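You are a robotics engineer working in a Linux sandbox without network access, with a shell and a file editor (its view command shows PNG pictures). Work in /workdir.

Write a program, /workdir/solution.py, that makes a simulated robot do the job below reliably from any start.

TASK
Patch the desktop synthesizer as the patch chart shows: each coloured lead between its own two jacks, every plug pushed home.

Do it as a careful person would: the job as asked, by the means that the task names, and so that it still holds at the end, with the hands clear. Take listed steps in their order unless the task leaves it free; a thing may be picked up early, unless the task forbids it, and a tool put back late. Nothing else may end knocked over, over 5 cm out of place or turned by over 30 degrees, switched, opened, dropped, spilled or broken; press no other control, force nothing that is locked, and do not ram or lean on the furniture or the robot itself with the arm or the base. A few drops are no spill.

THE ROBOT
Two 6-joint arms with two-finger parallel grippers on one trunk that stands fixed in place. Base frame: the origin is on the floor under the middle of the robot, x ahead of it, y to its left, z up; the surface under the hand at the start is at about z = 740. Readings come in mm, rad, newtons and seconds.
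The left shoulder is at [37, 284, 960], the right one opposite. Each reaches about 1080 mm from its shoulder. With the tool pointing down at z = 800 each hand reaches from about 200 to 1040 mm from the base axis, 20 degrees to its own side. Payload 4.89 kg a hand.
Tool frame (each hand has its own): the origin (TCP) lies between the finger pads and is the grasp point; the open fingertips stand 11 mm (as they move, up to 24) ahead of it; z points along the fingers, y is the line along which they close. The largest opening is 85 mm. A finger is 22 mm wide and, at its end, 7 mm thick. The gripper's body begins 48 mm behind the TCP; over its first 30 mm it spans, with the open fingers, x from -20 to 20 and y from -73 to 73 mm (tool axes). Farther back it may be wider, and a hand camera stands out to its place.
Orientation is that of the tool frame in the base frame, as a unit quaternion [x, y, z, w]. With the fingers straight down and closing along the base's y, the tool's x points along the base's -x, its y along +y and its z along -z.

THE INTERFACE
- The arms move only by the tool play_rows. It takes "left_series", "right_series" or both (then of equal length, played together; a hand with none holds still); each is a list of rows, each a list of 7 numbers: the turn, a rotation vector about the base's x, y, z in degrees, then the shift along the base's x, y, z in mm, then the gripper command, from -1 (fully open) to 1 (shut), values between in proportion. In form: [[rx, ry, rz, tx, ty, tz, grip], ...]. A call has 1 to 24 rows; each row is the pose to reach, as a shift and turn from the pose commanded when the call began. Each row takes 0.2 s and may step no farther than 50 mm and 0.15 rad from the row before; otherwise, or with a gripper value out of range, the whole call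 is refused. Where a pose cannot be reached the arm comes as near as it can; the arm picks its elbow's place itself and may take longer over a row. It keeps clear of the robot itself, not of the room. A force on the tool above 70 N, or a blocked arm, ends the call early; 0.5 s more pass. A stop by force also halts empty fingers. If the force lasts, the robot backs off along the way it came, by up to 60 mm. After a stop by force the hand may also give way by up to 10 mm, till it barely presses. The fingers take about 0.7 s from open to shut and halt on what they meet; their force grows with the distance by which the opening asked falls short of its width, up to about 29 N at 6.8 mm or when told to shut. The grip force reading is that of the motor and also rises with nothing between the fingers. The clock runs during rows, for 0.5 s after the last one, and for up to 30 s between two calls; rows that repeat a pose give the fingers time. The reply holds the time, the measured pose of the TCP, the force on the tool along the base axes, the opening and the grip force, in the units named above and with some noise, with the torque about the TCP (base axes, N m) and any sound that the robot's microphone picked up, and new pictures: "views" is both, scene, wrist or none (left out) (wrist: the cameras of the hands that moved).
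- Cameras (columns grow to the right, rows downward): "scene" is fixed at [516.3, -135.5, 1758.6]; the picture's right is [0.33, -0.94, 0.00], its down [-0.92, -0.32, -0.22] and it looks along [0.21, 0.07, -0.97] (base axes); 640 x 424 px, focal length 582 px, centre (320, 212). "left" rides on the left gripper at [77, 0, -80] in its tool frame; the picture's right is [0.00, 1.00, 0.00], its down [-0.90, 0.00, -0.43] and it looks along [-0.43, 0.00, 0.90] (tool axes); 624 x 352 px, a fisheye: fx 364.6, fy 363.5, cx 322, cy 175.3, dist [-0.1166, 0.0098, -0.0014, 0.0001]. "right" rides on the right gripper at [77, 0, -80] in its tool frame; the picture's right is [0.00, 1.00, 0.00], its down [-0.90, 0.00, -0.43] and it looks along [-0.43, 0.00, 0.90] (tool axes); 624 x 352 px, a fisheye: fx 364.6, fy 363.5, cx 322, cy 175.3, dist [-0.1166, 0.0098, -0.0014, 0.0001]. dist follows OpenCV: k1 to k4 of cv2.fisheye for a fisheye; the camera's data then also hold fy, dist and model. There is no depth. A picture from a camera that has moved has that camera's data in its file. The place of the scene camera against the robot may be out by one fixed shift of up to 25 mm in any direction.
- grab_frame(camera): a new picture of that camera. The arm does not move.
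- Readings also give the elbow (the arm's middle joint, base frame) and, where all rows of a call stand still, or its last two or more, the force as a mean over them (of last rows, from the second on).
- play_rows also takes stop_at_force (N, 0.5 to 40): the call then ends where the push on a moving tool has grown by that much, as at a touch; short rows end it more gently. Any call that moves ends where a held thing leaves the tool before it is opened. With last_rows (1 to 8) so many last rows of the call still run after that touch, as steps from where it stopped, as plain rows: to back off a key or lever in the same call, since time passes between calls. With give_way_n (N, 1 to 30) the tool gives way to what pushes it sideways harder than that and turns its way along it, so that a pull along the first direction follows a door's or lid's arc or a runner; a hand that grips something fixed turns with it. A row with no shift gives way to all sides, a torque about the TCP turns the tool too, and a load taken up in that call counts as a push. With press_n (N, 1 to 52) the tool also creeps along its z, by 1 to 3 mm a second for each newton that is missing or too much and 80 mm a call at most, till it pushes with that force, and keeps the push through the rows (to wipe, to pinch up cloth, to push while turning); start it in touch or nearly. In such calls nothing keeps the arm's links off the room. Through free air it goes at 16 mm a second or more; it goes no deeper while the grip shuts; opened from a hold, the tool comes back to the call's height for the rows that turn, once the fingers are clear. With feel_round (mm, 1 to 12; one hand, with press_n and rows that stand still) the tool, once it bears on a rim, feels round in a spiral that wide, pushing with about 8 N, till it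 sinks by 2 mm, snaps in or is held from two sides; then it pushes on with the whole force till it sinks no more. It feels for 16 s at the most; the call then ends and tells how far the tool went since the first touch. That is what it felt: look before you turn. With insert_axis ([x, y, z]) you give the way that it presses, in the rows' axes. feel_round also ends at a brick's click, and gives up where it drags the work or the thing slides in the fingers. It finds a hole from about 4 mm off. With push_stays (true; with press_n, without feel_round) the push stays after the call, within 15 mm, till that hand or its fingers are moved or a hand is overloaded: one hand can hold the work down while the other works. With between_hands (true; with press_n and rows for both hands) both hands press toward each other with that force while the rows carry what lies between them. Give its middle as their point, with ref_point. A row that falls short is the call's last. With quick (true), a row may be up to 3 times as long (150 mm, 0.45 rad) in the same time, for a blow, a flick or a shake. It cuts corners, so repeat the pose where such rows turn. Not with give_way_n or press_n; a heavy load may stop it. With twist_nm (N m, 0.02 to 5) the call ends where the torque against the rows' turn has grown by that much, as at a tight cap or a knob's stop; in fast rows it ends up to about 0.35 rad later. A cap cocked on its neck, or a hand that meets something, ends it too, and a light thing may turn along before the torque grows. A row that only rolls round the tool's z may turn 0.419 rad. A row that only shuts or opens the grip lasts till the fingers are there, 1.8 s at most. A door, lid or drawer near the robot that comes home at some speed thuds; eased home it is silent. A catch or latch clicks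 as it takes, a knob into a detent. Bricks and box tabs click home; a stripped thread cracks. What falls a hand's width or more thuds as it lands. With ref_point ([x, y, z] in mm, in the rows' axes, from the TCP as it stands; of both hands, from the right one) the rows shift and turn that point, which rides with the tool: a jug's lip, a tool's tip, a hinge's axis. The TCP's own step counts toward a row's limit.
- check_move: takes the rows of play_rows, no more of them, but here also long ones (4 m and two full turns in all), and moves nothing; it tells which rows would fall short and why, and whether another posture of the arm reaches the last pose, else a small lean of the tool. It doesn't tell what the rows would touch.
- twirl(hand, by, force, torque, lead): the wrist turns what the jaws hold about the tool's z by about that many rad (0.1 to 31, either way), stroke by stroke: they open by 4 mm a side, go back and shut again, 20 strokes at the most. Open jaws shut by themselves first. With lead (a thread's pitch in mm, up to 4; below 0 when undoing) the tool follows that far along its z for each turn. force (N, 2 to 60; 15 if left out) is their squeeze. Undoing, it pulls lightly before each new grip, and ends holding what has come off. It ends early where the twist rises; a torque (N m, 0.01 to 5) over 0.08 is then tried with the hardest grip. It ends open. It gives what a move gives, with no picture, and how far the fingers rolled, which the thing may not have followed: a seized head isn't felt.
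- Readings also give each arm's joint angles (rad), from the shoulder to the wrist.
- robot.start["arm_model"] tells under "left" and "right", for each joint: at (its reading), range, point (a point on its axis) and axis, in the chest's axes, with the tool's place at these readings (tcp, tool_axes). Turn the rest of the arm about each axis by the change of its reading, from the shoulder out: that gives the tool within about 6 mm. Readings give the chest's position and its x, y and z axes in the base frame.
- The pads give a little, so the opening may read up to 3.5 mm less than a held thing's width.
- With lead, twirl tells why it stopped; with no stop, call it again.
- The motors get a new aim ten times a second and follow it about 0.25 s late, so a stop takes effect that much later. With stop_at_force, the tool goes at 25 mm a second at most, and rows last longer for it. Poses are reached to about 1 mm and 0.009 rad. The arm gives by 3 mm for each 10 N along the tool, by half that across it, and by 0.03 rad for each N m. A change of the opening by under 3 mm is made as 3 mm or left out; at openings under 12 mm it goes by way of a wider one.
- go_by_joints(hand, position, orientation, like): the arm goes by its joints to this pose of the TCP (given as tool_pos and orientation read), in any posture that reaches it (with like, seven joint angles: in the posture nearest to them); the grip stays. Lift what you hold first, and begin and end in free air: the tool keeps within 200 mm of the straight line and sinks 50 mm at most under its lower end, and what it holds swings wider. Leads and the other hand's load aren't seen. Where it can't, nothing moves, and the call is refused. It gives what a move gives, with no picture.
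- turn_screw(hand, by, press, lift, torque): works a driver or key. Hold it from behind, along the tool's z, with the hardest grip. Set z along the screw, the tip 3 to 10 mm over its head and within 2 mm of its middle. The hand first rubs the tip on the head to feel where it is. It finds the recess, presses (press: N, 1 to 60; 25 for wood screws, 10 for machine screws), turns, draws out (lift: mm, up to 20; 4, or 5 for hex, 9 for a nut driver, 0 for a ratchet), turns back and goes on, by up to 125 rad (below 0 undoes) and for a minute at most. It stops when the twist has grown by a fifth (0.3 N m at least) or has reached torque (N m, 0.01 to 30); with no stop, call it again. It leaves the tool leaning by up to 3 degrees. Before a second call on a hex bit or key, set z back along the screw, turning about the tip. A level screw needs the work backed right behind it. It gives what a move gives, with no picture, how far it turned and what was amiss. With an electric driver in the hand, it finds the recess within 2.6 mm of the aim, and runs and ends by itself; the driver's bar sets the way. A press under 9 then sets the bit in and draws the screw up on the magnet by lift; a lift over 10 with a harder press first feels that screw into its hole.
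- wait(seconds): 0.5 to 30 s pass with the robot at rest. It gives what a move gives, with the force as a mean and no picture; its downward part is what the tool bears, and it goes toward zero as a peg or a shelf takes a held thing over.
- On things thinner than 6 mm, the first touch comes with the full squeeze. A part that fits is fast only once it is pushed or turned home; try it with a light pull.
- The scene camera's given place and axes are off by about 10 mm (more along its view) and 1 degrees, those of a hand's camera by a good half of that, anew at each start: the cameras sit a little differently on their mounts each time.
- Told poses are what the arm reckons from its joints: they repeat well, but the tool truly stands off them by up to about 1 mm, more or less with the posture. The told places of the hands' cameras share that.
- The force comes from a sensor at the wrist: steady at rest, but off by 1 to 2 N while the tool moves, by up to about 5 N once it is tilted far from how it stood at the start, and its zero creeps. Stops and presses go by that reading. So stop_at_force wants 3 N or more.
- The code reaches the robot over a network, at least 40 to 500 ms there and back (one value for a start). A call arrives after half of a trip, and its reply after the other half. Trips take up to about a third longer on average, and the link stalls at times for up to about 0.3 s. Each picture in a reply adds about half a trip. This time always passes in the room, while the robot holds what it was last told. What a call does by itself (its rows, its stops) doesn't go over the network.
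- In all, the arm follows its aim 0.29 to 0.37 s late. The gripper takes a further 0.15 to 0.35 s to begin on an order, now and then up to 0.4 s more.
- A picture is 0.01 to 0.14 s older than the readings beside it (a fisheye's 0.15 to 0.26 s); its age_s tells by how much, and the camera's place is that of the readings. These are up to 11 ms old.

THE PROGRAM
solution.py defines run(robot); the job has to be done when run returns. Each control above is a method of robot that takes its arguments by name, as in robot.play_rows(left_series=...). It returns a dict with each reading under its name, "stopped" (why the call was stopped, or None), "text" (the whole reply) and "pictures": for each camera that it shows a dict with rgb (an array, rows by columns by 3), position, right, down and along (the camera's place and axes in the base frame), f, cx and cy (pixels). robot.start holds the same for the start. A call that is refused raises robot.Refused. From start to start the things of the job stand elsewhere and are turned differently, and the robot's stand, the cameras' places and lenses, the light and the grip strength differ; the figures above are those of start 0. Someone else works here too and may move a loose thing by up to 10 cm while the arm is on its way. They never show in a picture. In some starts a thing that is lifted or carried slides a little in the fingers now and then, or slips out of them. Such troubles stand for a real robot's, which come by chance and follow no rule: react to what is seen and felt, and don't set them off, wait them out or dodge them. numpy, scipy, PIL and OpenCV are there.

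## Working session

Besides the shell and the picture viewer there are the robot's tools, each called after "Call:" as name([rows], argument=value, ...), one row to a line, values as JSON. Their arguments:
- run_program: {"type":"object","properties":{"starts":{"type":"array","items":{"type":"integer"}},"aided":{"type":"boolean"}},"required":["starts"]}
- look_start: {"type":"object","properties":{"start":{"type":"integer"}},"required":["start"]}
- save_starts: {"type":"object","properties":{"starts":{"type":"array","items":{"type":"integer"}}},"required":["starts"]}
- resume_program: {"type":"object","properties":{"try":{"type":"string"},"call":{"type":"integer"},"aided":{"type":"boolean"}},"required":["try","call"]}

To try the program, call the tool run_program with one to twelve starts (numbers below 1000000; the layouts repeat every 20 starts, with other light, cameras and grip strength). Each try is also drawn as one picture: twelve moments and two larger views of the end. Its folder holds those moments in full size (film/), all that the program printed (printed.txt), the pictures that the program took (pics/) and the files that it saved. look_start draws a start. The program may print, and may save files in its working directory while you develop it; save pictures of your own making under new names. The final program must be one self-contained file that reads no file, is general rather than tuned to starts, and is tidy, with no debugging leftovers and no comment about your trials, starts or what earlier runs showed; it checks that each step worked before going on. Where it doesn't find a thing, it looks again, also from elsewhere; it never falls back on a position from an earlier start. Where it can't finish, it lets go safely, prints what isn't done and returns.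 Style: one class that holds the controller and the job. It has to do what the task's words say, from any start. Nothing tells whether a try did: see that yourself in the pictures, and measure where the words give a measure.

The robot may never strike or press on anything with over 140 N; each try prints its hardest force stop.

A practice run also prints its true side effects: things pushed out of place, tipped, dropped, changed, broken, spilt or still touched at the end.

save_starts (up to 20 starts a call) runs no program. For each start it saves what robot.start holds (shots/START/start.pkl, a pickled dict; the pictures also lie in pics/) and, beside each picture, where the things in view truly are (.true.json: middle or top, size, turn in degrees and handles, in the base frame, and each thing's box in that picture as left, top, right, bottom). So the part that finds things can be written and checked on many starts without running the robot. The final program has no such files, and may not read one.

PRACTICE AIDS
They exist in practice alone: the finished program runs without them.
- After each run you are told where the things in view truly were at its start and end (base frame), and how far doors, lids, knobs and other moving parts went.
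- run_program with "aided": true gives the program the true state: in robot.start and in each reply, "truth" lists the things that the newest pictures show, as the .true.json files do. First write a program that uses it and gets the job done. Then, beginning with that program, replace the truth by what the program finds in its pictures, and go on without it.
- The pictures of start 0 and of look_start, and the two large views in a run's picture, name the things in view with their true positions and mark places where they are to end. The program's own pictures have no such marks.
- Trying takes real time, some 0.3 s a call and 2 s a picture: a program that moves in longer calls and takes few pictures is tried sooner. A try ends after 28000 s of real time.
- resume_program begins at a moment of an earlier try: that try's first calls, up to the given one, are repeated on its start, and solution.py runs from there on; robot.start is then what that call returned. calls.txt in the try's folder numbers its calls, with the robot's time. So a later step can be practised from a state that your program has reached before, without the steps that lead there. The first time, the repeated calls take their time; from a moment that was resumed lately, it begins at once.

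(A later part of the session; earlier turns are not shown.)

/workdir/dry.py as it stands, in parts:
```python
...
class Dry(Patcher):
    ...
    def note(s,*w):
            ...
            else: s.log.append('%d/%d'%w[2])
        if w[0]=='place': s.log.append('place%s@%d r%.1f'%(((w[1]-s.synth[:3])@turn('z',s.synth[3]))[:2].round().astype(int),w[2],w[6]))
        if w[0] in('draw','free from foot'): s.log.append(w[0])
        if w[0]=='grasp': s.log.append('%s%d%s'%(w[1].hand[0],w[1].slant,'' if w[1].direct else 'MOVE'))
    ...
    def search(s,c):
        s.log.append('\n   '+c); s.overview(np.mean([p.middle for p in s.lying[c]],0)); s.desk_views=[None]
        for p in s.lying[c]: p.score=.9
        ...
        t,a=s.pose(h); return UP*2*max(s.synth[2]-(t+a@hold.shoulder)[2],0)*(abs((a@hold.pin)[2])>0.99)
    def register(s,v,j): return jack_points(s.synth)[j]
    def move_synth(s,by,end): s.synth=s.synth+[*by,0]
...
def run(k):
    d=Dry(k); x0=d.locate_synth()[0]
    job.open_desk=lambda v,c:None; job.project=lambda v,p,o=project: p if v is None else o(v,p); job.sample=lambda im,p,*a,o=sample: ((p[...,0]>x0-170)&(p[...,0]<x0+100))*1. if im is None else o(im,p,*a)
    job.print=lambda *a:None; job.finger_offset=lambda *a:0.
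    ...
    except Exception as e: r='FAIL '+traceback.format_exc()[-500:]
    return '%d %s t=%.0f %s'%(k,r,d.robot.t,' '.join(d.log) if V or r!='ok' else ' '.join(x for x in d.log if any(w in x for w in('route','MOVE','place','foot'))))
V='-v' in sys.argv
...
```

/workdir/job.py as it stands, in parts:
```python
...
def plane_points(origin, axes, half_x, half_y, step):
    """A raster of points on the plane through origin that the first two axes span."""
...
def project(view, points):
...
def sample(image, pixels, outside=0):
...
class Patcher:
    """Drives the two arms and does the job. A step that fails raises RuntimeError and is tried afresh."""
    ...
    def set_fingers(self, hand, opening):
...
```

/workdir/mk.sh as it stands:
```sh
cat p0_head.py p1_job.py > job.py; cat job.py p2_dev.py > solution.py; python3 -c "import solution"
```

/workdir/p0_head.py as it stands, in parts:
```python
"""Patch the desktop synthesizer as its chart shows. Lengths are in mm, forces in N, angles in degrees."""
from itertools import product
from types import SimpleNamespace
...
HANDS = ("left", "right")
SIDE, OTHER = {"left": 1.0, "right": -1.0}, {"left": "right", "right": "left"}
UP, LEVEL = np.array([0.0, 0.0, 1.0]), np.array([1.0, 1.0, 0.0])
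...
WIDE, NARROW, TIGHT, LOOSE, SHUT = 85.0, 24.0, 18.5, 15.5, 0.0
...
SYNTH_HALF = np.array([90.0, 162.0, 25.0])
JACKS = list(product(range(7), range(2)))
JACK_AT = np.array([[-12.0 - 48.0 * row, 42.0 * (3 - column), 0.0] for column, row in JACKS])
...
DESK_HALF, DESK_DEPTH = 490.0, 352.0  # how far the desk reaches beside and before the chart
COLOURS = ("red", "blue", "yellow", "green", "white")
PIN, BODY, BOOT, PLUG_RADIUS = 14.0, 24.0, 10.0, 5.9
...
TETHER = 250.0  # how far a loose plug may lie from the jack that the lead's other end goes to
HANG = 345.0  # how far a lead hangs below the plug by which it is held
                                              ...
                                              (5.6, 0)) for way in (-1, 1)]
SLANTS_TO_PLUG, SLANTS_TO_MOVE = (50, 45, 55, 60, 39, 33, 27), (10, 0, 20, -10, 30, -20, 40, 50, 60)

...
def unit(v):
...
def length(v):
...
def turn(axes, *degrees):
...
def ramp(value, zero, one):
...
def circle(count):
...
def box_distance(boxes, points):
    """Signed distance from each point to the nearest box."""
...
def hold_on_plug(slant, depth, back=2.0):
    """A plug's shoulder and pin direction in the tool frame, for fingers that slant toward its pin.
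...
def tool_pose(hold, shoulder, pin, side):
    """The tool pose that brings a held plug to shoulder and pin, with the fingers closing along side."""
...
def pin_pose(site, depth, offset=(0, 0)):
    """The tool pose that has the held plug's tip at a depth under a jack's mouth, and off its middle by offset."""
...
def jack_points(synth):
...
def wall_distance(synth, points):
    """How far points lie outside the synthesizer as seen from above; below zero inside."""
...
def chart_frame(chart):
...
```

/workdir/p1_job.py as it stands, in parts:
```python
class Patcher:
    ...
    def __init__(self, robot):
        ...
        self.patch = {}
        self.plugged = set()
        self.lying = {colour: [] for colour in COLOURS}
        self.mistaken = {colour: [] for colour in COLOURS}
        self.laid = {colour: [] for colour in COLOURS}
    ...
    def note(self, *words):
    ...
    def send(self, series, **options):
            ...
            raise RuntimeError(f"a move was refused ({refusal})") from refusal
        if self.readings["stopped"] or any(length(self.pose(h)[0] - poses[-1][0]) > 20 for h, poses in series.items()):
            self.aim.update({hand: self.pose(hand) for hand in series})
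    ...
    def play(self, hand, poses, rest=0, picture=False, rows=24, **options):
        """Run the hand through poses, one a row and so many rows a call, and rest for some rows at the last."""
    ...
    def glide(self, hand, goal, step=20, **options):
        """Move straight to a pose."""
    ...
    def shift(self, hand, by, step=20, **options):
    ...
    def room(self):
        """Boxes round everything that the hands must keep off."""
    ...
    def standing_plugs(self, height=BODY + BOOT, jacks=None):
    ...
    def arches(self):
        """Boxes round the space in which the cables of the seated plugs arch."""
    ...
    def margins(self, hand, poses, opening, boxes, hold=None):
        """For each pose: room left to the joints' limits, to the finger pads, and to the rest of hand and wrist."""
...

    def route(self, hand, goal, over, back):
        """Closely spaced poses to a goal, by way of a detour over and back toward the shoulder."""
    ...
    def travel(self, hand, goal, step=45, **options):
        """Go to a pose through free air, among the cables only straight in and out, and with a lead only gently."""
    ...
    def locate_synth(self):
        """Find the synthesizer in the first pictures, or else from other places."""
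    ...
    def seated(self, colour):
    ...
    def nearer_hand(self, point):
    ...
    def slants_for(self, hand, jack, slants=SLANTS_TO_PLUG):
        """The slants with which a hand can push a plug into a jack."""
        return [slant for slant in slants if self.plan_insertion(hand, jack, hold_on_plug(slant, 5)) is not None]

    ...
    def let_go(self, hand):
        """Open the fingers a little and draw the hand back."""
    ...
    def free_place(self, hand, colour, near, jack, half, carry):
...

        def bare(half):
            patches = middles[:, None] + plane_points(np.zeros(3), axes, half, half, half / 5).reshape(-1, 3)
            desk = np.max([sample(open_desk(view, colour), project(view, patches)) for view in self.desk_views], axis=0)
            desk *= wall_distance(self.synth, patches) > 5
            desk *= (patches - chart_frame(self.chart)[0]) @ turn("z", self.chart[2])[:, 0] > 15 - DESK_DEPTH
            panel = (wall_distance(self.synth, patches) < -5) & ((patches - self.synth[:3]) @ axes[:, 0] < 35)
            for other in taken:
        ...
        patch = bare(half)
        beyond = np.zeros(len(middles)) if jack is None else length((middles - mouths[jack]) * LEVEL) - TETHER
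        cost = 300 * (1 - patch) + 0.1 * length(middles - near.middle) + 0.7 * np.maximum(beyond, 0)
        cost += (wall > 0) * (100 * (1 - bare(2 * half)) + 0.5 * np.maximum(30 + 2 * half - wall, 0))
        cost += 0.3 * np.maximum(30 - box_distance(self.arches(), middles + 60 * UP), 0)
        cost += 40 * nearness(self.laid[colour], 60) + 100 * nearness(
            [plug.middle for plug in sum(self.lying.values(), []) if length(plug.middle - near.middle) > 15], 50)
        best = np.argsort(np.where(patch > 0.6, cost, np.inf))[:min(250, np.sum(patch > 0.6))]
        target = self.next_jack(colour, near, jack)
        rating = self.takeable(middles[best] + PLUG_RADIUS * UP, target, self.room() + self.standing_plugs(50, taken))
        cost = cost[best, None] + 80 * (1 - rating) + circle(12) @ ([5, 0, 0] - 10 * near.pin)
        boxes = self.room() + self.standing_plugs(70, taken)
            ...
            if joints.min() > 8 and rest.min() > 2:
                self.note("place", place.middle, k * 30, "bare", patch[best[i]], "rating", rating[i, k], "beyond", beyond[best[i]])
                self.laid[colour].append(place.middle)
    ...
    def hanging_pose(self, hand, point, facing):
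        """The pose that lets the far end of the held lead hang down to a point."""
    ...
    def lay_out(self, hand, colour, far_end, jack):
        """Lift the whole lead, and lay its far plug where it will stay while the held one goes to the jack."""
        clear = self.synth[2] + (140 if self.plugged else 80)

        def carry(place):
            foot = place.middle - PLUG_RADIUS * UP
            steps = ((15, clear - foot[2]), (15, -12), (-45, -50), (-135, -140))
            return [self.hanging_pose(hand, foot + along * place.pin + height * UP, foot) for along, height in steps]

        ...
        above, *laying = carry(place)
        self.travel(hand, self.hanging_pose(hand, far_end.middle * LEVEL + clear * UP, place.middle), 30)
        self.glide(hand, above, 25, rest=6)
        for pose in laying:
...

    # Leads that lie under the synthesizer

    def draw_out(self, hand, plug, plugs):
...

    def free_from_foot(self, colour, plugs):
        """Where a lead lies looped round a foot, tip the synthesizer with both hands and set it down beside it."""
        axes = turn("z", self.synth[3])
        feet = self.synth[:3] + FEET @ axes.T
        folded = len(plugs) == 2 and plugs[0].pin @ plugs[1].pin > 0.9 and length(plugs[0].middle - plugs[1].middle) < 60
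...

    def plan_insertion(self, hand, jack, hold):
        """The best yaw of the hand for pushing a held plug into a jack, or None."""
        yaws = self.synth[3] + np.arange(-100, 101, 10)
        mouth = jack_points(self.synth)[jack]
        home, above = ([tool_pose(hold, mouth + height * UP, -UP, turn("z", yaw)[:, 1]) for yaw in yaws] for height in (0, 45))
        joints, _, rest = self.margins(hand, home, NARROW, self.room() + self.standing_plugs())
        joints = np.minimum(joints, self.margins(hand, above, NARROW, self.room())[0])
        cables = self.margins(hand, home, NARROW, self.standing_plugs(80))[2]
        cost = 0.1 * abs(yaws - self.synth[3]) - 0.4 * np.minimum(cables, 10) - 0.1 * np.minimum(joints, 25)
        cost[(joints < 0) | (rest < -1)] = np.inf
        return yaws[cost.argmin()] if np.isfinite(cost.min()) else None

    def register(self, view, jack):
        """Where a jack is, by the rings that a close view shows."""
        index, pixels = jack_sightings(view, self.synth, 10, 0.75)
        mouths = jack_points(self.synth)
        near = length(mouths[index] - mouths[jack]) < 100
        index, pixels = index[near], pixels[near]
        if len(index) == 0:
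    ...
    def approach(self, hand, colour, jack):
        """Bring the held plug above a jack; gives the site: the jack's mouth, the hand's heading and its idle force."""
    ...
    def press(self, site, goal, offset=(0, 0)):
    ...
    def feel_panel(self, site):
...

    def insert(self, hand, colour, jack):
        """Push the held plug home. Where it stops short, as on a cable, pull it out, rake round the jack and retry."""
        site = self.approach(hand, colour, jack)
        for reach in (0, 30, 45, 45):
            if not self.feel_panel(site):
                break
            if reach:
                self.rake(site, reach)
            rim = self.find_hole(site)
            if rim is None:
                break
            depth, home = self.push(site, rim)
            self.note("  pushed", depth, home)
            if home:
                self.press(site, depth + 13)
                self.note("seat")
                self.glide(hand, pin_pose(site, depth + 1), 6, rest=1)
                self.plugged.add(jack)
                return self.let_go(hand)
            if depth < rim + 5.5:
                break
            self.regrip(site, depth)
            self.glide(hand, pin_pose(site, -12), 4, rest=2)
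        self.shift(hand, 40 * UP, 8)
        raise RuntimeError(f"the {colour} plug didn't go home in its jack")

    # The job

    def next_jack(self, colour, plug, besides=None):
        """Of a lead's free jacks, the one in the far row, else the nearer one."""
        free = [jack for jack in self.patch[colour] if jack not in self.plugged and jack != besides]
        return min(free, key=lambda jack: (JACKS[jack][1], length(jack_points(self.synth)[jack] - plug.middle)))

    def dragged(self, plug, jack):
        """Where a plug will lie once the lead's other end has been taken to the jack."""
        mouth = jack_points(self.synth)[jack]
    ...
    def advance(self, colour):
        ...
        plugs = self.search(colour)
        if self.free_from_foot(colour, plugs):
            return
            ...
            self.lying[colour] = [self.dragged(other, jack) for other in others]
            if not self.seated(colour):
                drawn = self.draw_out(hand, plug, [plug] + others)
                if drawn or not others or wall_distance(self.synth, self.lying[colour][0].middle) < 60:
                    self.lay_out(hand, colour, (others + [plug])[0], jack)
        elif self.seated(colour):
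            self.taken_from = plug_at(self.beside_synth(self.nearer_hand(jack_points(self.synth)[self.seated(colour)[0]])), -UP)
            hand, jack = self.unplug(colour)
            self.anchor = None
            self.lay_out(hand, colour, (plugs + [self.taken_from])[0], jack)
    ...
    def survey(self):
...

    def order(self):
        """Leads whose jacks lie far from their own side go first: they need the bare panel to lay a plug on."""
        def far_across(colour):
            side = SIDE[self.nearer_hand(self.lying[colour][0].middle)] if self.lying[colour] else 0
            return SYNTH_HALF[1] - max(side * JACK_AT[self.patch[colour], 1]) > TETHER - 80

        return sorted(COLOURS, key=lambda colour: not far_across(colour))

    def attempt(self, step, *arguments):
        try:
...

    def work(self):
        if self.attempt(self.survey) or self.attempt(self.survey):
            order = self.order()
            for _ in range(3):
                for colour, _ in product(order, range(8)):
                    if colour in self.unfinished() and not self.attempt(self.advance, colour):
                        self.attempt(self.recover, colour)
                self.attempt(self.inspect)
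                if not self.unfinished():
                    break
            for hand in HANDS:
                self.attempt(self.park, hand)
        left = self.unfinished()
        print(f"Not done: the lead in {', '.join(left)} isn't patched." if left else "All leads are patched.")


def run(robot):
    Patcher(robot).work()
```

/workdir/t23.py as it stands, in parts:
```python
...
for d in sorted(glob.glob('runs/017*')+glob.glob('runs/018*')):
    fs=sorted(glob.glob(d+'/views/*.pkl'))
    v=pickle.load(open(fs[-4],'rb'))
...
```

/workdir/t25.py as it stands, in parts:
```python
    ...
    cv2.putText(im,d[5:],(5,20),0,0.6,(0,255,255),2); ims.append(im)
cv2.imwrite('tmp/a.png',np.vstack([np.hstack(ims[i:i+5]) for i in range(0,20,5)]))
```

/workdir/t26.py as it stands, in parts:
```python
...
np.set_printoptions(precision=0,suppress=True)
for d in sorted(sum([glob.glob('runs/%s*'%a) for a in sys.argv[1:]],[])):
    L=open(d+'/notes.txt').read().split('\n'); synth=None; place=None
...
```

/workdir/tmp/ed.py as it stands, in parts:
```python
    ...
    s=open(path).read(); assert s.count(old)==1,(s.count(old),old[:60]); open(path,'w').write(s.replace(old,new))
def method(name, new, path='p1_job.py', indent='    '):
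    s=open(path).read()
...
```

```bash
cd /workdir && cp p0_head.py tmp/p0_v6.py && cp p1_job.py tmp/p1_v6.py && cat > tmp/e8.py <<'E'
import sys; sys.path.insert(0,'tmp')
from ed import *
P='p1_job.py'
sub('p0_head.py',"from itertools import product","from itertools import combinations, permutations, product")
sub(P,"poses[-1][0]) > 20 for h","poses[-1][0]) > 30 for h")
sub(P,'''    def route(self, hand, goal, over, back):''','''    def within_reach(self, hand, pose):
        """The pose, drawn toward the arm's shoulder as far as it takes to reach it."""
        tcp, axes = pose
        poses = [(tcp + by * unit((self.shoulder[hand] - tcp) * [1, 1, 0.5]), axes) for by in range(0, 250, 10)]
        return poses[np.minimum(self.margins(hand, poses, SHUT, [])[0], 10).argmax()]

    def route(self, hand, goal, over, back):''')
sub(P,'''        self.travel(hand, self.hanging_pose(hand, far_end.middle * LEVEL + clear * UP, place.middle), 30)
''','''        lifted = self.hanging_pose(hand, far_end.middle * LEVEL + clear * UP, place.middle)
        self.travel(hand, self.within_reach(hand, lifted), 30)
''')
sub(P,'''    # Leads that lie under the synthesizer
''','''    def swing_behind(self, hand, plug, jack):
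        """Carry a lead's second plug high behind the jacks, where its cable would else trail over some to be filled."""
        mouths = jack_points(self.synth)
        waiting = [other for other in sum(self.patch.values(), []) if other not in self.plugged and other != jack]
        way = np.linspace(plug.middle, mouths[jack], 30)
        if np.any(length((way[:, None] - mouths[waiting]) * LEVEL) < 38):
            across = ((mouths[jack] + self.anchor) / 2 - self.synth[:3]) @ turn("z", self.synth[3])[:, 1]
            point = self.synth[:3] + turn("z", self.synth[3]) @ [50, across, 250 - HANG]
            self.note("swing", self.within_reach(hand, self.hanging_pose(hand, point, point))[0] - self.hanging_pose(hand, point, point)[0])
            self.travel(hand, self.within_reach(hand, self.hanging_pose(hand, point, point)), 30)

    # Leads that lie under the synthesizer
''')
sub(P,'''    def free_from_foot(self, colour, plugs):
        """Where a lead lies looped round a foot, tip the synthesizer with both hands and set it down beside it."""
        axes = turn("z", self.synth[3])
''','''    def free_from_foot(self, colour):
        """Where a lead lies looped round a foot, tip the synthesizer with both hands and set it down beside it."""
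        plugs, axes = self.lying[colour], turn("z", self.synth[3])
''')
sub(P,"if self.free_from_foot(colour, plugs):","if self.free_from_foot(colour):")
method('rake','''
    def sweep(self, site, heading):
        """Lift the pin off all cables, set it down beside the jack, and stroke over the panel to push them away."""
        hand, boxes = site.hand, self.room() + self.standing_plugs()
        rays = []
        for way in circle(6) @ turn("z", heading).T:
            ray = [pin_pose(site, -1, by * way[:2]) for by in range(0, 46, 5)]
            spare = np.array(self.margins(hand, ray, 2 * PLUG_RADIUS, boxes))
            rays.append(ray[:np.cumprod(np.all(spare >= np.minimum(spare[:, :1], 3) - 1, 0)).sum()])
        self.note("  sweep", heading, [5 * len(ray) - 5 for ray in rays])
        first = max(rays, key=lambda ray: min(len(ray), 7))
        tcp, axes = first[-1]
        self.shift(hand, 60 * UP, 10)
        self.glide(hand, (tcp + 60 * UP, axes), 10)
        self.glide(hand, (tcp, axes), 5, stop_at_force=8)
        self.play(hand, first[::-1] + [pose for ray in rays if ray is not first for pose in ray + ray[::-1]], stop_at_force=8)
''')
method('insert','''
    def insert(self, hand, colour, jack):
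        """Push the held plug home. Where it stops short, as on a cable, pull it out, sweep round the jack and retry."""
        site = self.approach(hand, colour, jack)
        for heading in SWEEPS:
            if not self.feel_panel(site):
                break
            if heading:
                self.sweep(site, heading)
            rim = self.find_hole(site)
            if rim is None and not heading:
                self.glide(hand, pin_pose(site, -12), 4)
                continue
            if rim is None:
                break
            depth, home = self.push(site, rim)
            self.note("  pushed", depth, home)
            if depth < rim + 5.5:
                break
            if home or heading == SWEEPS[-1]:
                self.press(site, depth + 13)
                self.note("seat")
                self.glide(hand, pin_pose(site, depth + 1), 6, rest=1)
                self.plugged.add(jack)
                self.proud[jack] = not home
                return self.let_go(hand)
            self.regrip(site, depth)
            self.glide(hand, pin_pose(site, -12), 4, rest=2)
        self.shift(hand, 40 * UP, 8)
        raise RuntimeError(f"the {colour} plug didn't go into its jack")
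''')
sub('p0_head.py','SLANTS_TO_PLUG, SLANTS_TO_MOVE','SWEEPS = (None, 180, 90, 270, 150)  # for each try at a jack, the side from which it is swept beforehand\nSLANTS_TO_PLUG, SLANTS_TO_MOVE')
sub(P,"        self.plugged = set()\n","        self.plugged = set()\n        self.proud = {}\n")
method('next_jack','''
    def next_jack(self, colour, plug, besides=None):
        """Of a lead's free jacks, the one that lies least past the panel's middle, else in the far row, else nearer."""
        side, mouths = SIDE[self.nearer_hand(plug.middle)], jack_points(self.synth)
        free = [jack for jack in self.patch[colour] if jack not in self.plugged and jack != besides]
        return min(free, key=lambda jack: (max(-side * JACK_AT[jack, 1], 0), JACKS[jack][1], length(mouths[jack] - plug.middle)))
''')
sub(P,'''            if not self.seated(colour):
                drawn =''','''            if self.seated(colour):
                self.swing_behind(hand, plug, jack)
            else:
                drawn =''')
method('order','''
    def order(self):
        """The order of the leads in which the fewest plugs come to stand before a jack that is still to be filled."""
        def blocked(order):
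            return sum(JACKS[front] == (JACKS[behind][0], 1) for first, later in combinations(order, 2)
                       for front, behind in product(self.patch[first], self.patch[later]))

        return min(permutations(COLOURS), key=blocked)
''')
method('work','''
    def work(self):
        if self.attempt(self.survey) or self.attempt(self.survey):
            for colour in COLOURS:
                if not self.attempt(self.free_from_foot, colour):
                    self.attempt(self.recover, colour)
            for _ in range(3):
                for colour, _ in product(self.order(), range(8)):
                    if colour in self.unfinished() and not self.attempt(self.advance, colour):
                        self.attempt(self.recover, colour)
                self.attempt(self.inspect)
                if not self.unfinished():
                    break
            for hand in HANDS:
                self.attempt(self.park, hand)
        left = [colour for colour in COLOURS if colour in self.unfinished() or any(map(self.proud.get, self.patch[colour]))]
        print(f"Not done: not both plugs are home in {', '.join(left)}." if left else "All leads are patched.")
''')
s=open('dry.py').read()
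s=s.replace("    def register(s,v,j)","""    def insert(s,hand,colour,jack):
        site=s.approach(hand,colour,jack); s.glide(hand,pin_pose(site,14),4); s.plugged.add(jack); s.let_go(hand)
    def register(s,v,j)""")
s=s.replace("(p[...,0]>x0-170)","(p[...,0]>x0-240)").replace("        if w[0] in('draw'","        if w[0]=='swing': s.log.append('swing%d'%length(w[1]))\n        if w[0]=='insert': s.log.append('%s y%d'%(w[2],w[4]-s.synth[3]))\n        if w[0] in('draw'").replace("'place','foot')","'place','foot','swing')")
open('dry.py','w').write(s)
E
python3 tmp/e8.py && sh mk.sh && time OMP_NUM_THREADS=1 python3 dry.py; OMP_NUM_THREADS=1 python3 dry.py -v 0 2 8 18
```

```text
0 ok t=744 place[ -30 -105]@150 r0.9 swing0 swing0 place[-60 255]@210 r1.0 swing0
1 ok t=728 place[ -30 -105]@150 r0.9 swing0 swing0 place[ -30 -270]@180 r1.0 route-3(110, 0)
2 ok t=807 place[ -15 -105]@150 r1.0 swing0 place[-15 285]@180 r1.0 place[ -75 -285]@180 r1.0 swing0 place[-15 255]@210 r1.0
3 ok t=745 place[ -30 -105]@180 r1.0 swing0 swing0 place[-60 255]@240 r1.0 swing0
4 ok t=731 place[-45 -90]@120 r0.9 swing0 swing0 place[-75 255]@240 r1.0 swing0 route-4(1, 150)
5 ok t=916 place[ -30 -105]@270 r0.9 swing0 l10MOVE place[-90 345]@150 r1.0 l10MOVE place[-30 240]@210 r0.8 place[-120 -270]@180 r1.0 swing0 place[-75 255]@240 r1.0 swing0 l10MOVE place[-90 360]@150 r1.0
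6 ok t=716 place[ -30 -105]@120 r1.0 swing0 swing0 place[-105 -270]@150 r1.0
7 ok t=717 free from foot place[ -30 -105]@180 r1.0 swing0 swing0 place[ -75 -270]@180 r1.0
8 ok t=762 swing0 route-4(0, 150) l10MOVE place[-45 240]@210 r0.9 swing0 place[-75 255]@210 r0.9 swing0
9 ok t=737 free from foot place[-45 -90]@150 r0.9 swing0 swing0 place[-90 255]@180 r1.0 swing0
10 ok t=717 place[ -15 -105]@180 r1.0 swing0 swing0 place[-105 -270]@150 r1.0
11 ok t=788 place[ -15 -105]@180 r1.0 swing0 place[ -75 -270]@180 r1.0 swing0 place[-60 255]@210 r1.0 swing0 route-3(50, 150)
12 ok t=737 place[ -15 -105]@120 r1.0 swing0 swing0 place[-105  255]@210 r1.0 swing0
13 ok t=836 place[ -30 -105]@120 r0.9 swing0 l10MOVE place[-30 330]@180 r1.0 l10MOVE place[-75 240]@210 r1.0 swing0 place[-60 255]@210 r1.0 swing0
14 ok t=812 place[ -15 -105]@150 r0.9 swing0 l10MOVE place[ 45 240]@210 r0.9 swing0 place[-30 270]@180 r1.0
15 ok t=776 r10MOVE place[ -45 -105]@210 r1.0 place[-30 -45]@180 r1.0 swing0 swing0 place[ -90 -270]@150 r1.0 l10MOVE place[-60 330]@150 r1.0
16 ok t=739 place[ -30 -105]@180 r1.0 swing0 place[ -60 -270]@180 r1.0 swing0 place[ -30 -270]@180 r1.0
17 ok t=714 place[ -30 -105]@180 r1.0 swing0 swing0 place[ -15 -270]@150 r1.0
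18 ok t=811 place[ -30 -105]@120 r0.9 swing0 l10MOVE place[-90 315]@180 r0.8 l10MOVE place[-15 240]@270 r0.9 swing0 place[-90 270]@210 r0.9 swing0
19 ok t=711 place[ -15 -105]@150 r0.9 swing0 swing0 place[  15 -270]@180 r1.0
0 ok t=744 
   red r33 draw place[ -30 -105]@150 r0.9 0/0 (1, 0) y0 0/0 
   red r45 swing0 0/0 (0, 0) y0 0/0 
   blue l50 (3, 0) y0 190/70 
   blue l39 (0, 1) y0 0/0 
   yellow r45 (4, 0) y0 0/0 
   yellow r45 swing0 0/0 (1, 1) y0 1/0 
   green l39 place[-60 255]@210 r1.0 0/0 (4, 1) y0 50/70 
   green l45 swing0 1/0 (5, 0) y20 1/0 
   white l45 (3, 1) y0 0/70 
   white l50 (5, 1) y0 110/0
2 ok t=807 
   red r50 place[ -15 -105]@150 r1.0 0/0 (1, 0) y0 0/0 
   red r45 swing0 0/0 (0, 0) y0 0/0 
   blue l50 draw place[-15 285]@180 r1.0 0/0 (3, 0) y0 50/-70 
   blue l50 (0, 1) y0 0/150 
   yellow r50 place[ -75 -285]@180 r1.0 0/0 (4, 0) y0 0/70 
   yellow r50 swing0 0/0 (1, 1) y0 1/0 
   green l50 place[-15 255]@210 r1.0 0/0 (4, 1) y0 50/70 
   green l50 (5, 0) y30 110/150 
   white l50 (3, 1) y0 0/150 
   white l50 (5, 1) y0 110/150
8 ok t=762 
   red r50 (1, 0) y0 1/0 
   red r27 swing0 0/0 (0, 0) y0 0/0 
   blue l27 (3, 0) y0 route-4(0, 150) 
   blue l10MOVE place[-45 240]@210 r0.9 1/0 
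   blue l45 (0, 1) y0 0/150 
   yellow r27 (4, 0) y0 1/0 
   yellow r27 swing0 0/0 (1, 1) y0 1/0 
   green l45 draw place[-75 255]@210 r0.9 0/0 (4, 1) y0 50/70 
   green l50 swing0 0/150 (5, 0) y-10 1/0 
   white l45 (3, 1) y0 0/150 
   white l33 (5, 1) y0 50/70
18 ok t=811 
   red r39 place[ -30 -105]@120 r0.9 0/0 (1, 0) y0 0/0 
   red r50 swing0 0/0 (0, 0) y0 0/0 
   blue l10MOVE place[-90 315]@180 r0.8 0/0 
   blue l33 (3, 0) y0 190/70 
   blue l10MOVE place[-15 240]@270 r0.9 1/0 
   blue l45 (0, 1) y0 1/70 
   yellow r27 (4, 0) y0 0/70 
   yellow r27 swing0 0/0 (1, 1) y0 1/0 
   green l39 place[-90 270]@210 r0.9 0/0 (4, 1) y0 50/0 
   green l39 swing0 0/150 (5, 0) y30 1/0 
   white l45 (3, 1) y0 1/0 
   white l39 (5, 1) y0 0/70
real	7m5.328s
user	12m1.914s
sys	0m22.288s
```

```bash
cd /workdir && cp p1_job.py tmp/p1_natural.py && cp p0_head.py tmp/p0_natural.py && cat > tmp/e9.py <<'E'
import sys; sys.path.insert(0,'tmp')
from ed import *
P='p1_job.py'
sub('p0_head.py',"from itertools import combinations, permutations, product","from itertools import product")
method('next_jack','''
    def next_jack(self, colour, plug, besides=None):
        """Of a lead's free jacks, the one in the far row, else the nearer one."""
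        free = [jack for jack in self.patch[colour] if jack not in self.plugged and jack != besides]
        return min(free, key=lambda jack: (JACKS[jack][1], length(jack_points(self.synth)[jack] - plug.middle)))
''')
method('plan_insertion','''
    def plan_insertion(self, hand, jack, hold):
        """The best yaw of the hand for pushing a held plug into a jack, or None.

        The hand shouldn't stand right over a seated plug: it would fold that one's cable down onto the jack.
        """
        yaws = self.synth[3] + np.arange(-100, 101, 10)
        mouths = jack_points(self.synth)
        home, above = ([tool_pose(hold, mouths[jack] + height * UP, -UP, turn("z", yaw)[:, 1]) for yaw in yaws] for height in (0, 45))
        joints, _, rest = self.margins(hand, home, NARROW, self.room() + self.standing_plugs())
        joints = np.minimum(joints, self.margins(hand, above, NARROW, self.room())[0])
        cables = self.margins(hand, home, NARROW, self.standing_plugs(80))[2]
        others = (mouths[sorted(self.plugged)] - mouths[jack]) @ turn("z", yaws)
        over = np.max(ramp(abs(others[..., 1]), 45, 10) * ramp(abs(others[..., 0] + 45), 60, 30), axis=1, initial=0)
        cost = 0.1 * abs(yaws - self.synth[3]) - 0.4 * np.minimum(cables, 10) - 0.1 * np.minimum(joints, 25) + 15 * over
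        cost[(joints < 0) | (rest < -1)] = np.inf
        return yaws[cost.argmin()] if np.isfinite(cost.min()) else None
''')
method('order','''
    def lies_across(self, colour):
        """Whether a lead's jacks lie so far from its own side that it needs the bare panel to lay a plug on."""
        side = SIDE[self.nearer_hand(self.lying[colour][0].middle)] if self.lying[colour] else 0
        return SYNTH_HALF[1] - max(side * JACK_AT[self.patch[colour], 1]) > TETHER - 80

    def urgency(self, colour):
        """Lowest for a far jack with a plug before it, which is reached from the side; then the far row, then the near."""
        return min((JACKS[jack][1], JACKS[jack][1] or jack + 1 not in self.plugged, -len(self.seated(colour)))
                   for jack in self.patch[colour] if jack not in self.plugged)

    def patch_leads(self, first):
        """Go on till every lead is patched or has had its tries."""
        tries = dict.fromkeys(COLOURS, 8)
        while waiting := [colour for colour in self.unfinished() if tries[colour]]:
            colour = next((colour for colour in waiting if colour in first), min(waiting, key=self.urgency))
            tries[colour] -= 1
            if not self.attempt(self.advance, colour):
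                self.attempt(self.recover, colour)
''')
method('work','''
    def work(self):
        if self.attempt(self.survey) or self.attempt(self.survey):
            first = [colour for colour in COLOURS if self.lies_across(colour)]
            for _ in range(3):
                self.patch_leads(first)
                self.attempt(self.inspect)
                if not self.unfinished():
                    break
            for hand in HANDS:
                self.attempt(self.park, hand)
        left = [colour for colour in COLOURS if colour in self.unfinished() or any(map(self.proud.get, self.patch[colour]))]
        print(f"Not done: not both plugs are home in {', '.join(left)}." if left else "All leads are patched.")
''')
E
python3 tmp/e9.py && sh mk.sh && cat > t24.py <<'E'
from dry import *
np.set_printoptions(precision=0,suppress=True,linewidth=200)
seq=[(2,set()),(0,{2}),(10,{0,2}),(9,{0,2,10}),(8,{0,2,9,10}),(6,{0,2,8,9,10}),(1,{0,2,6,8,9,10}),(3,{0,1,2,6,8,9,10}),(7,{0,1,2,3,6,8,9,10}),(11,{0,1,2,3,6,7,8,9,10})]
hands='rrlLrllrll'
for k in range(0,20):
    d=Dry(k); d.survey(); out=[]
    for (j,pl),h in zip(seq,hands):
        d.plugged=pl; hand='right' if h=='r' else 'left'
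        ys=[d.plan_insertion(hand,j,hold_on_plug(s,5)) for s in (50,39,27)]
        out.append('%d:'%j+'/'.join('-' if y is None else str(round(y-d.synth[3])) for y in ys))
    print(k,d.synth.round(),*out)
E
python3 t24.py
```

```text
0 [ 755. -158.  790.    4.] 2:0/0/0 0:0/0/0 10:0/0/0 9:0/0/0 8:-80/-70/0 6:-30/-30/-20 1:0/0/0 3:0/0/0 7:0/0/0 11:0/0/0
1 [747. -16. 790.   0.] 2:0/0/0 0:0/0/0 10:0/0/0 9:0/0/0 8:-80/-70/0 6:-30/-30/-20 1:0/0/0 3:0/0/0 7:0/0/0 11:0/0/0
2 [633.  62. 790.   9.] 2:0/0/0 0:0/0/0 10:0/0/0 9:0/0/0 8:-80/-70/0 6:-30/-30/-20 1:0/0/0 3:0/0/0 7:0/0/0 11:0/0/0
3 [705. -79. 790.   4.] 2:0/0/0 0:0/0/0 10:0/0/0 9:0/0/0 8:-80/-70/0 6:-30/-30/-20 1:0/0/0 3:0/0/0 7:0/0/0 11:0/0/0
4 [ 801. -140.  790.    4.] 2:0/0/0 0:0/0/0 10:0/0/0 9:0/0/0 8:-80/-70/0 6:-30/-30/-20 1:0/0/0 3:0/0/0 7:0/0/0 11:0/0/0
5 [ 809. -146.  790.    3.] 2:0/0/0 0:0/0/0 10:0/0/0 9:0/0/0 8:-80/-70/0 6:-30/-30/-20 1:0/0/0 3:0/0/0 7:0/0/0 11:0/0/0
6 [761. -37. 790.  -1.] 2:0/0/0 0:0/0/0 10:0/0/0 9:0/0/0 8:-80/-70/0 6:-30/-30/-20 1:0/0/0 3:0/0/0 7:0/0/0 11:0/0/0
7 [ 771. -102.  790.   -5.] 2:0/0/0 0:0/0/0 10:0/0/0 9:0/0/0 8:-80/-70/0 6:-30/-30/-20 1:0/0/0 3:0/0/0 7:0/0/0 11:0/0/0
8 [ 821. -106.  790.    9.] 2:0/0/0 0:0/0/0 10:0/0/0 9:0/0/0 8:-80/-70/0 6:-30/-30/-20 1:0/0/0 3:0/0/0 7:0/0/0 11:0/0/0
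9 [775.  30. 790.  -2.] 2:0/0/0 0:0/0/0 10:0/0/0 9:0/0/0 8:-70/-70/0 6:-30/-30/-20 1:0/0/0 3:0/0/0 7:0/0/0 11:0/0/0
10 [651. -34. 790.   0.] 2:0/0/0 0:0/0/0 10:0/0/0 9:0/0/0 8:-80/-70/0 6:-30/-30/-20 1:0/0/0 3:0/0/0 7:0/0/0 11:0/0/0
11 [631. -10. 790.   1.] 2:0/0/0 0:0/0/0 10:0/0/0 9:0/0/0 8:-80/-70/0 6:-30/-30/-20 1:0/0/0 3:0/0/0 7:0/0/0 11:0/0/0
12 [744. -83. 790.  -4.] 2:0/0/0 0:0/0/0 10:0/0/0 9:0/0/0 8:-80/-70/0 6:-30/-30/-20 1:0/0/0 3:0/0/0 7:0/0/0 11:0/0/0
13 [791. -74. 790.   8.] 2:0/0/0 0:0/0/0 10:0/0/0 9:0/0/0 8:-80/-70/0 6:-30/-30/-20 1:0/0/0 3:0/0/0 7:0/0/0 11:0/0/0
14 [662. -63. 790.   9.] 2:0/0/0 0:0/0/0 10:0/0/0 9:0/0/0 8:-80/-70/0 6:-30/-30/-20 1:0/0/0 3:0/0/0 7:0/0/0 11:0/0/0
15 [ 716. -138.  790.   -3.] 2:0/0/0 0:0/0/0 10:0/0/0 9:0/0/0 8:-80/-70/0 6:-30/-30/-20 1:0/0/0 3:0/0/0 7:0/0/0 11:0/0/0
16 [ 744. -131.  790.   -6.] 2:0/0/0 0:0/0/0 10:0/0/0 9:0/0/0 8:-80/-70/0 6:-30/-30/-20 1:0/0/0 3:0/0/0 7:0/0/0 11:0/0/0
17 [705.  11. 790.  -8.] 2:0/0/0 0:0/0/0 10:0/0/0 9:0/0/0 8:-80/-70/0 6:-30/-30/-20 1:0/0/0 3:0/0/0 7:0/0/0 11:0/0/0
18 [833. -98. 790.  -3.] 2:0/0/0 0:0/0/0 10:0/0/0 9:0/0/0 8:-80/-70/0 6:-30/-30/-20 1:0/0/0 3:0/0/0 7:0/0/0 11:0/0/0
19 [787. -80. 790. -15.] 2:0/0/0 0:0/0/0 10:0/0/0 9:0/0/0 8:-80/-70/0 6:-30/-30/-20 1:0/0/0 3:0/0/0 7:0/0/0 11:0/0/0
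```

```bash
cd /workdir && cat > t27.py <<'E'
import sys,glob,pickle,re,numpy as np,cv2
from job import *
# first view after a given jack has been plugged
want=int(sys.argv[1]); runs=sys.argv[3:] or ['017','018']; skip=int(sys.argv[2])
ims=[]
for d in sorted(sum([glob.glob('runs/%s*'%a) for a in runs],[])):
    vs=[v for v in (pickle.load(open(f,'rb')) for f in sorted(glob.glob(d+'/views/*.pkl'))) if want in v.plugged]
    if len(vs)<=skip: continue
    v=vs[skip]
    P=plane_points(v.synth[:3]+15*UP+turn('z',v.synth[3])@[0,-40,0],turn('z',v.synth[3]),150,220,1.1)[::-1,::-1]
    im=sample(v.rgb,project(v,P))[...,::-1].astype(np.float32)
    im=np.clip((im/np.percentile(im,98))**0.7*255,0,255).astype(np.uint8).copy()
    cv2.putText(im,d[5:],(5,20),0,0.6,(0,255,255),2); ims.append(im)
ims+=[ims[0]*0]*(-len(ims)%4)
cv2.imwrite('tmp/a.png',np.vstack([np.hstack(ims[i:i+4]) for i in range(0,len(ims),4)]))
E
python3 t27.py 10 1
```

```text
(no output)
```

View /workdir/tmp/a.png

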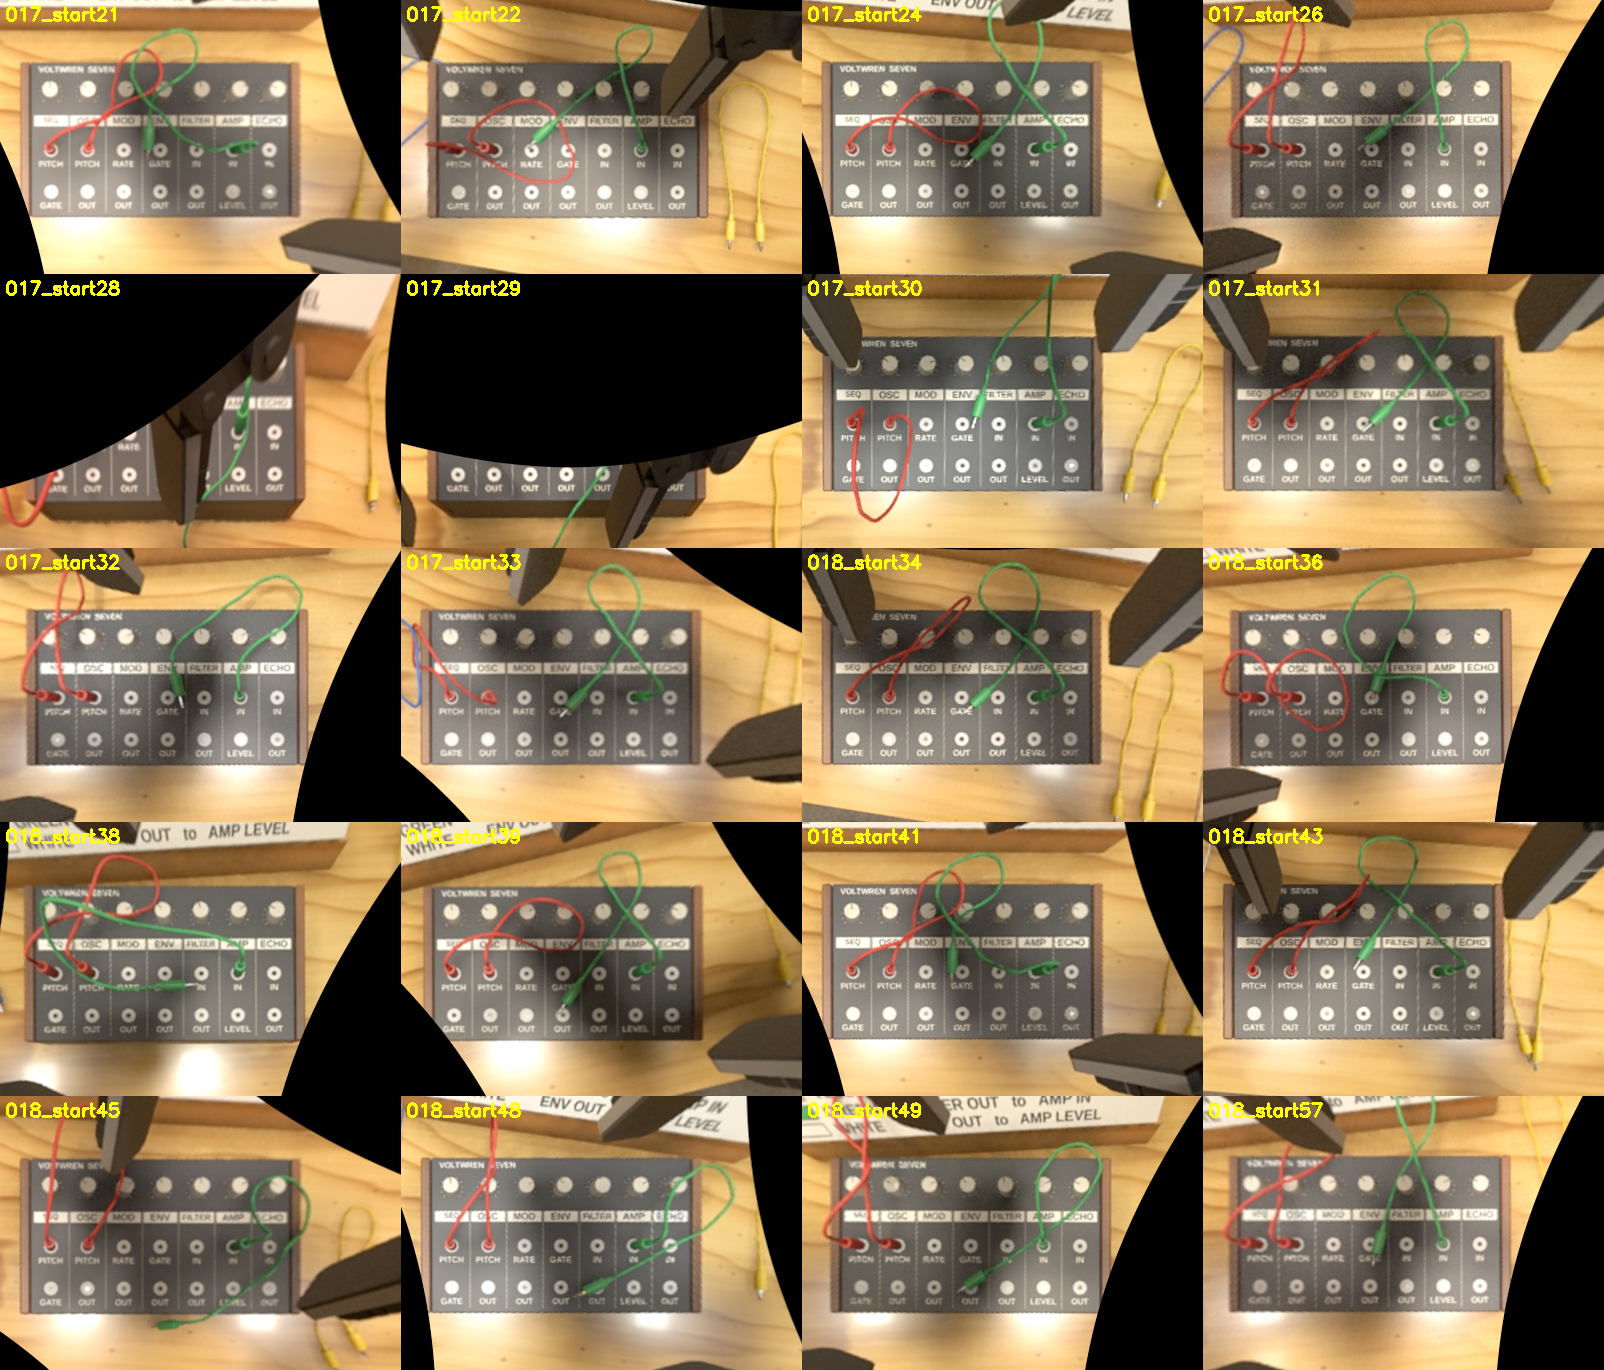

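```bash
cd /workdir && cp p1_job.py tmp/p1_optI.py && cp tmp/p1_natural.py p1_job.py && cp tmp/p0_natural.py p0_head.py && cat > tmp/e10.py <<'E'
import sys; sys.path.insert(0,'tmp')
from ed import *
P='p1_job.py'
method('plan_insertion','''
    def plan_insertion(self, hand, jack, hold):
        """The best yaw of the hand for pushing a held plug into a jack, or None.

        The hand shouldn't stand right over a seated plug: it would fold that one's cable down onto the jack.
        """
        yaws, mouths = self.synth[3] + np.arange(-100, 101, 10), jack_points(self.synth)
        home, above = ([tool_pose(hold, mouths[jack] + height * UP, -UP, turn("z", yaw)[:, 1]) for yaw in yaws]
                       for height in (0, 45))
        joints, _, rest = self.margins(hand, home, NARROW, self.room() + self.standing_plugs())
        joints = np.minimum(joints, self.margins(hand, above, NARROW, self.room())[0])
        cables = self.margins(hand, home, NARROW, self.standing_plugs(80))[2]
        others = (mouths[sorted(self.plugged)] - mouths[jack]) @ turn("z", yaws)
        over = np.max(ramp(abs(others[..., 1]), 40, 10) * ramp(abs(others[..., 0] + 45), 60, 30), axis=1, initial=0)
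        cost = 0.1 * abs(yaws - self.synth[3]) - 0.4 * np.minimum(cables, 10) - 0.1 * np.minimum(joints, 25) + 15 * over
        cost[(joints < 0) | (rest < -1)] = np.inf
        return yaws[cost.argmin()] if np.isfinite(cost.min()) else None
''')
sub(P,'''        def bare(half):
''','''        def bare(half, off_edge=0.0):
''')
sub(P,'''            desk *= (patches - chart_frame(self.chart)[0]) @ turn("z", self.chart[2])[:, 0] > 15 - DESK_DEPTH
''','''            desk[(patches - chart_frame(self.chart)[0]) @ turn("z", self.chart[2])[:, 0] < 15 - DESK_DEPTH] = off_edge
''')
sub(P,'''        beyond = np.zeros(len(middles)) if jack is None else length((middles - mouths[jack]) * LEVEL) - TETHER
        cost = 300 * (1 - patch) + 0.1 * length(middles - near.middle) + 0.7 * np.maximum(beyond, 0)
        cost += (wall > 0) * (100 * (1 - bare(2 * half)) + 0.5 * np.maximum(30 + 2 * half - wall, 0))
''','''        cost = 300 * (1 - patch) + 0.1 * length(middles - near.middle)
        cost += (wall > 0) * (100 * (1 - bare(2 * half, 0.8)) + 0.5 * np.maximum(30 + 2 * half - wall, 0))
        if jack is not None:
            # The cable drags a plug that lies too far off, and lifts one that it has too short a run to.
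            distance = length((middles - mouths[jack]) * LEVEL)
            beyond = np.maximum(distance - TETHER, 0)
            run = distance * np.mean(wall_distance(self.synth, np.linspace(middles, mouths[jack], 40)) > 0, axis=0)
            cost += 0.7 * beyond + (wall > 0) * 0.6 * np.maximum(100 + beyond - run, 0)
''')
sub(P,''', "rating", rating[i, k], "beyond", beyond[best[i]])''',''', "rating", rating[i, k], "cost", cost[i, k])''')
sub(P,'''        clear = self.synth[2] + (140 if self.plugged else 80)

        def carry(place):
            foot = place.middle - PLUG_RADIUS * UP
            steps = ((15, clear - foot[2]), (15, -12), (-45, -50), (-135, -140))
''','''        def clear(place):
            crossing = box_distance(self.arches(), np.linspace(far_end.middle, place.middle, 20) + 80 * UP).min() < 0
            return self.synth[2] + (170 if crossing else 80)

        def carry(place):
            foot = place.middle - PLUG_RADIUS * UP
            steps = ((15, clear(place) - foot[2]), (15, -12), (-45, -50), (-135, -140))
''')
sub(P,"far_end.middle * LEVEL + clear * UP","far_end.middle * LEVEL + clear(place) * UP")
s=open('dry.py').read()
s=s.replace("((p[...,0]>x0-240)&(p[...,0]<x0+100))*1.","((p[...,0]>x0-240)&(p[...,0]<x0+100)&((p[...,1]-y0)*d.side>-190))*1.").replace("x0=d.locate_synth()[0]","x0,y0=d.locate_synth()[:2]").replace("s.desk_views=[None]","s.desk_views=[None]; s.side=SIDE[s.nearer_hand(s.lying[c][0].middle)]")
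s=s.replace("r%.1f'%(","r%.1f c%.0f'%(").replace("w[2],w[6]))","w[2],w[6],w[8]))")
open('dry.py','w').write(s)
E
python3 tmp/e10.py && sh mk.sh && nproc && time OMP_NUM_THREADS=1 python3 dry.py
```

```text
2
0 ok t=740 place[ -30 -105]@150 r0.9 c10 swing0 swing0 place[-120  240]@210 r1.0 c45 swing0
1 ok t=749 place[ -30 -105]@150 r0.9 c6 swing0 swing0 place[-120  240]@210 r1.0 c51 swing0 route-3(110, 0)
2 ok t=789 place[ -15 -105]@150 r1.0 c1 swing0 place[-30 -75]@150 r1.0 c22 swing0 place[ -75 -285]@180 r1.0 c-6 swing0 place[ -15 -105]@150 r1.0 c48
3 ok t=743 place[ -30 -105]@180 r1.0 c-2 swing0 swing0 place[-120  240]@240 r1.0 c49 swing0
4 ok t=725 place[-45 -90]@120 r0.9 c17 swing0 swing0 place[-120  240]@210 r1.0 c40 swing0 route-4(1, 150)
5 ok t=891 place[ -30 -105]@270 r0.9 c15 swing0 l10MOVE place[-90 345]@150 r1.0 c-1 l10MOVE place[-30 255]@210 r0.8 c18 place[-120 -270]@180 r1.0 c-3 swing0 place[-135  255]@210 r1.0 c38 swing0 l10MOVE place[-90 360]@150 r1.0 c-3
6 ok t=741 place[ -30 -105]@120 r1.0 c8 swing0 swing0 place[-150  195]@240 r1.0 c39 swing0
7 ok t=741 free from foot place[ -30 -105]@180 r1.0 c-5 swing0 swing0 place[-150  195]@240 r1.0 c36 swing0
8 ok t=749 swing0 route-4(0, 150) l10MOVE place[-30 255]@210 r0.9 c10 swing0 place[-120  255]@210 r1.0 c43 swing0
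9 ok t=738 free from foot place[-45 -90]@150 r0.9 c11 swing0 swing0 place[-165  195]@210 r0.9 c33 swing0
10 ok t=742 place[ -15 -105]@180 r1.0 c-2 swing0 swing0 place[-120  240]@210 r1.0 c43 swing0
11 ok t=756 place[ -15 -105]@180 r1.0 c-2 swing0 place[ -75 -270]@180 r1.0 c-5 swing0 place[ -15 -105]@120 r1.0 c47 route-3(50, 150)
12 ok t=732 place[ -15 -105]@120 r1.0 c4 swing0 swing0 place[-150  240]@210 r1.0 c36 swing0
13 ok t=797 place[ -30 -105]@120 r0.9 c19 swing0 l10MOVE place[-30 330]@180 r1.0 c-4 l10MOVE place[-60 255]@210 r1.0 c16 swing0 place[ -15 -105]@150 r0.8 c59
14 ok t=791 place[ -15 -105]@150 r0.9 c5 swing0 l10MOVE place[ 45 240]@210 r0.9 c14 swing0 place[ -15 -105]@120 r1.0 c51
15 ok t=804 r10MOVE place[ -45 -105]@210 r1.0 c-3 place[-30 -45]@180 r1.0 c1 swing0 swing0 place[-165  195]@240 r1.0 c41 swing0 l10MOVE place[-60 330]@150 r1.0 c-3
16 ok t=756 place[ -30 -105]@180 r1.0 c-6 swing0 place[ -60 -270]@180 r1.0 c-4 swing0 place[-150  195]@240 r1.0 c44 swing0
17 ok t=736 place[ -30 -105]@180 r1.0 c-3 swing0 swing0 place[-165  180]@240 r1.0 c34 swing0
18 ok t=794 place[ -30 -105]@120 r0.9 c13 swing0 l10MOVE place[-90 315]@180 r0.8 c6 l10MOVE place[-150  210]@240 r1.0 c14 swing0 place[-135  210]@240 r1.0 c41 swing0
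19 ok t=732 place[ -15 -105]@150 r0.9 c11 swing0 swing0 place[-180  180]@240 r1.0 c25 swing0
real	6m34.900s
user	12m25.370s
sys	0m22.388s
```

```bash
cd /workdir && cat > t28.py <<'E'
from dry import *
import job
job.finger_offset=lambda *a:0.
class D2(Dry):
    insert=Patcher.insert
    def note(s,*w):
        if w[0].strip() in('sweep','pushed','felt','insert'): print(*w)
    def force(s,h): return np.zeros(3)
    def push(s,site,rim): s.press(site,11.5); return 11.5,False
    def feel_panel(s,site): s.press(site,-4); return True
d=D2(0); d.survey()
for jack,pl in ((6,{0,2}),(11,{0,1,2,3,6,7,8,9,10}),(10,{0,1,2,3,6,8,9})):
    d.plugged=set(pl); d.hold['left']=hold_on_plug(45,5); d.opening['left']=SHUT; d.set_fingers('left',SHUT); t=d.robot.t
    d.insert('left','blue',jack); print(d.proud,d.robot.t-t)
E
python3 t28.py; grep -n "LIMIT" p2_dev.py
```

```text
insert blue (3, 0) yaw 4.3350266033644465
  pushed 11.5 False
  sweep 180 [45, 45, 45, 45, 45, 45]
  pushed 11.5 False
  sweep 90 [45, 45, 45, 45, 45, 45]
  pushed 11.5 False
  sweep 270 [45, 45, 45, 45, 45, 45]
  pushed 11.5 False
  sweep 150 [45, 45, 45, 45, 45, 45]
  pushed 11.5 False
{6: True} 228.86097778302747
insert blue (5, 1) yaw 4.3350266033644465
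  pushed 11.5 False
  sweep 180 [45, 45, 45, 35, 15, 45]
  pushed 11.5 False
  sweep 90 [20, 45, 45, 45, 45, 25]
  pushed 11.5 False
  sweep 270 [45, 45, 25, 20, 45, 45]
  pushed 11.5 False
  sweep 150 [45, 45, 45, 45, 25, 20]
  pushed 11.5 False
{6: True, 11: True} 197.47587034857787
insert blue (5, 0) yaw 24.335026603364447
  pushed 11.5 False
  sweep 180 [45, 15, 10, 45, 20, 35]
  pushed 11.5 False
  sweep 90 [25, 45, 35, 10, 15, 30]
  pushed 11.5 False
  sweep 270 [10, 15, 30, 25, 45, 35]
  pushed 11.5 False
  sweep 150 [45, 35, 10, 15, 30, 25]
  pushed 11.5 False
{6: True, 11: True, 10: True} 171.59335117250322
5:LIMIT=12
47:            if s.troubles>=LIMIT: raise KeyboardInterrupt('too many')
```

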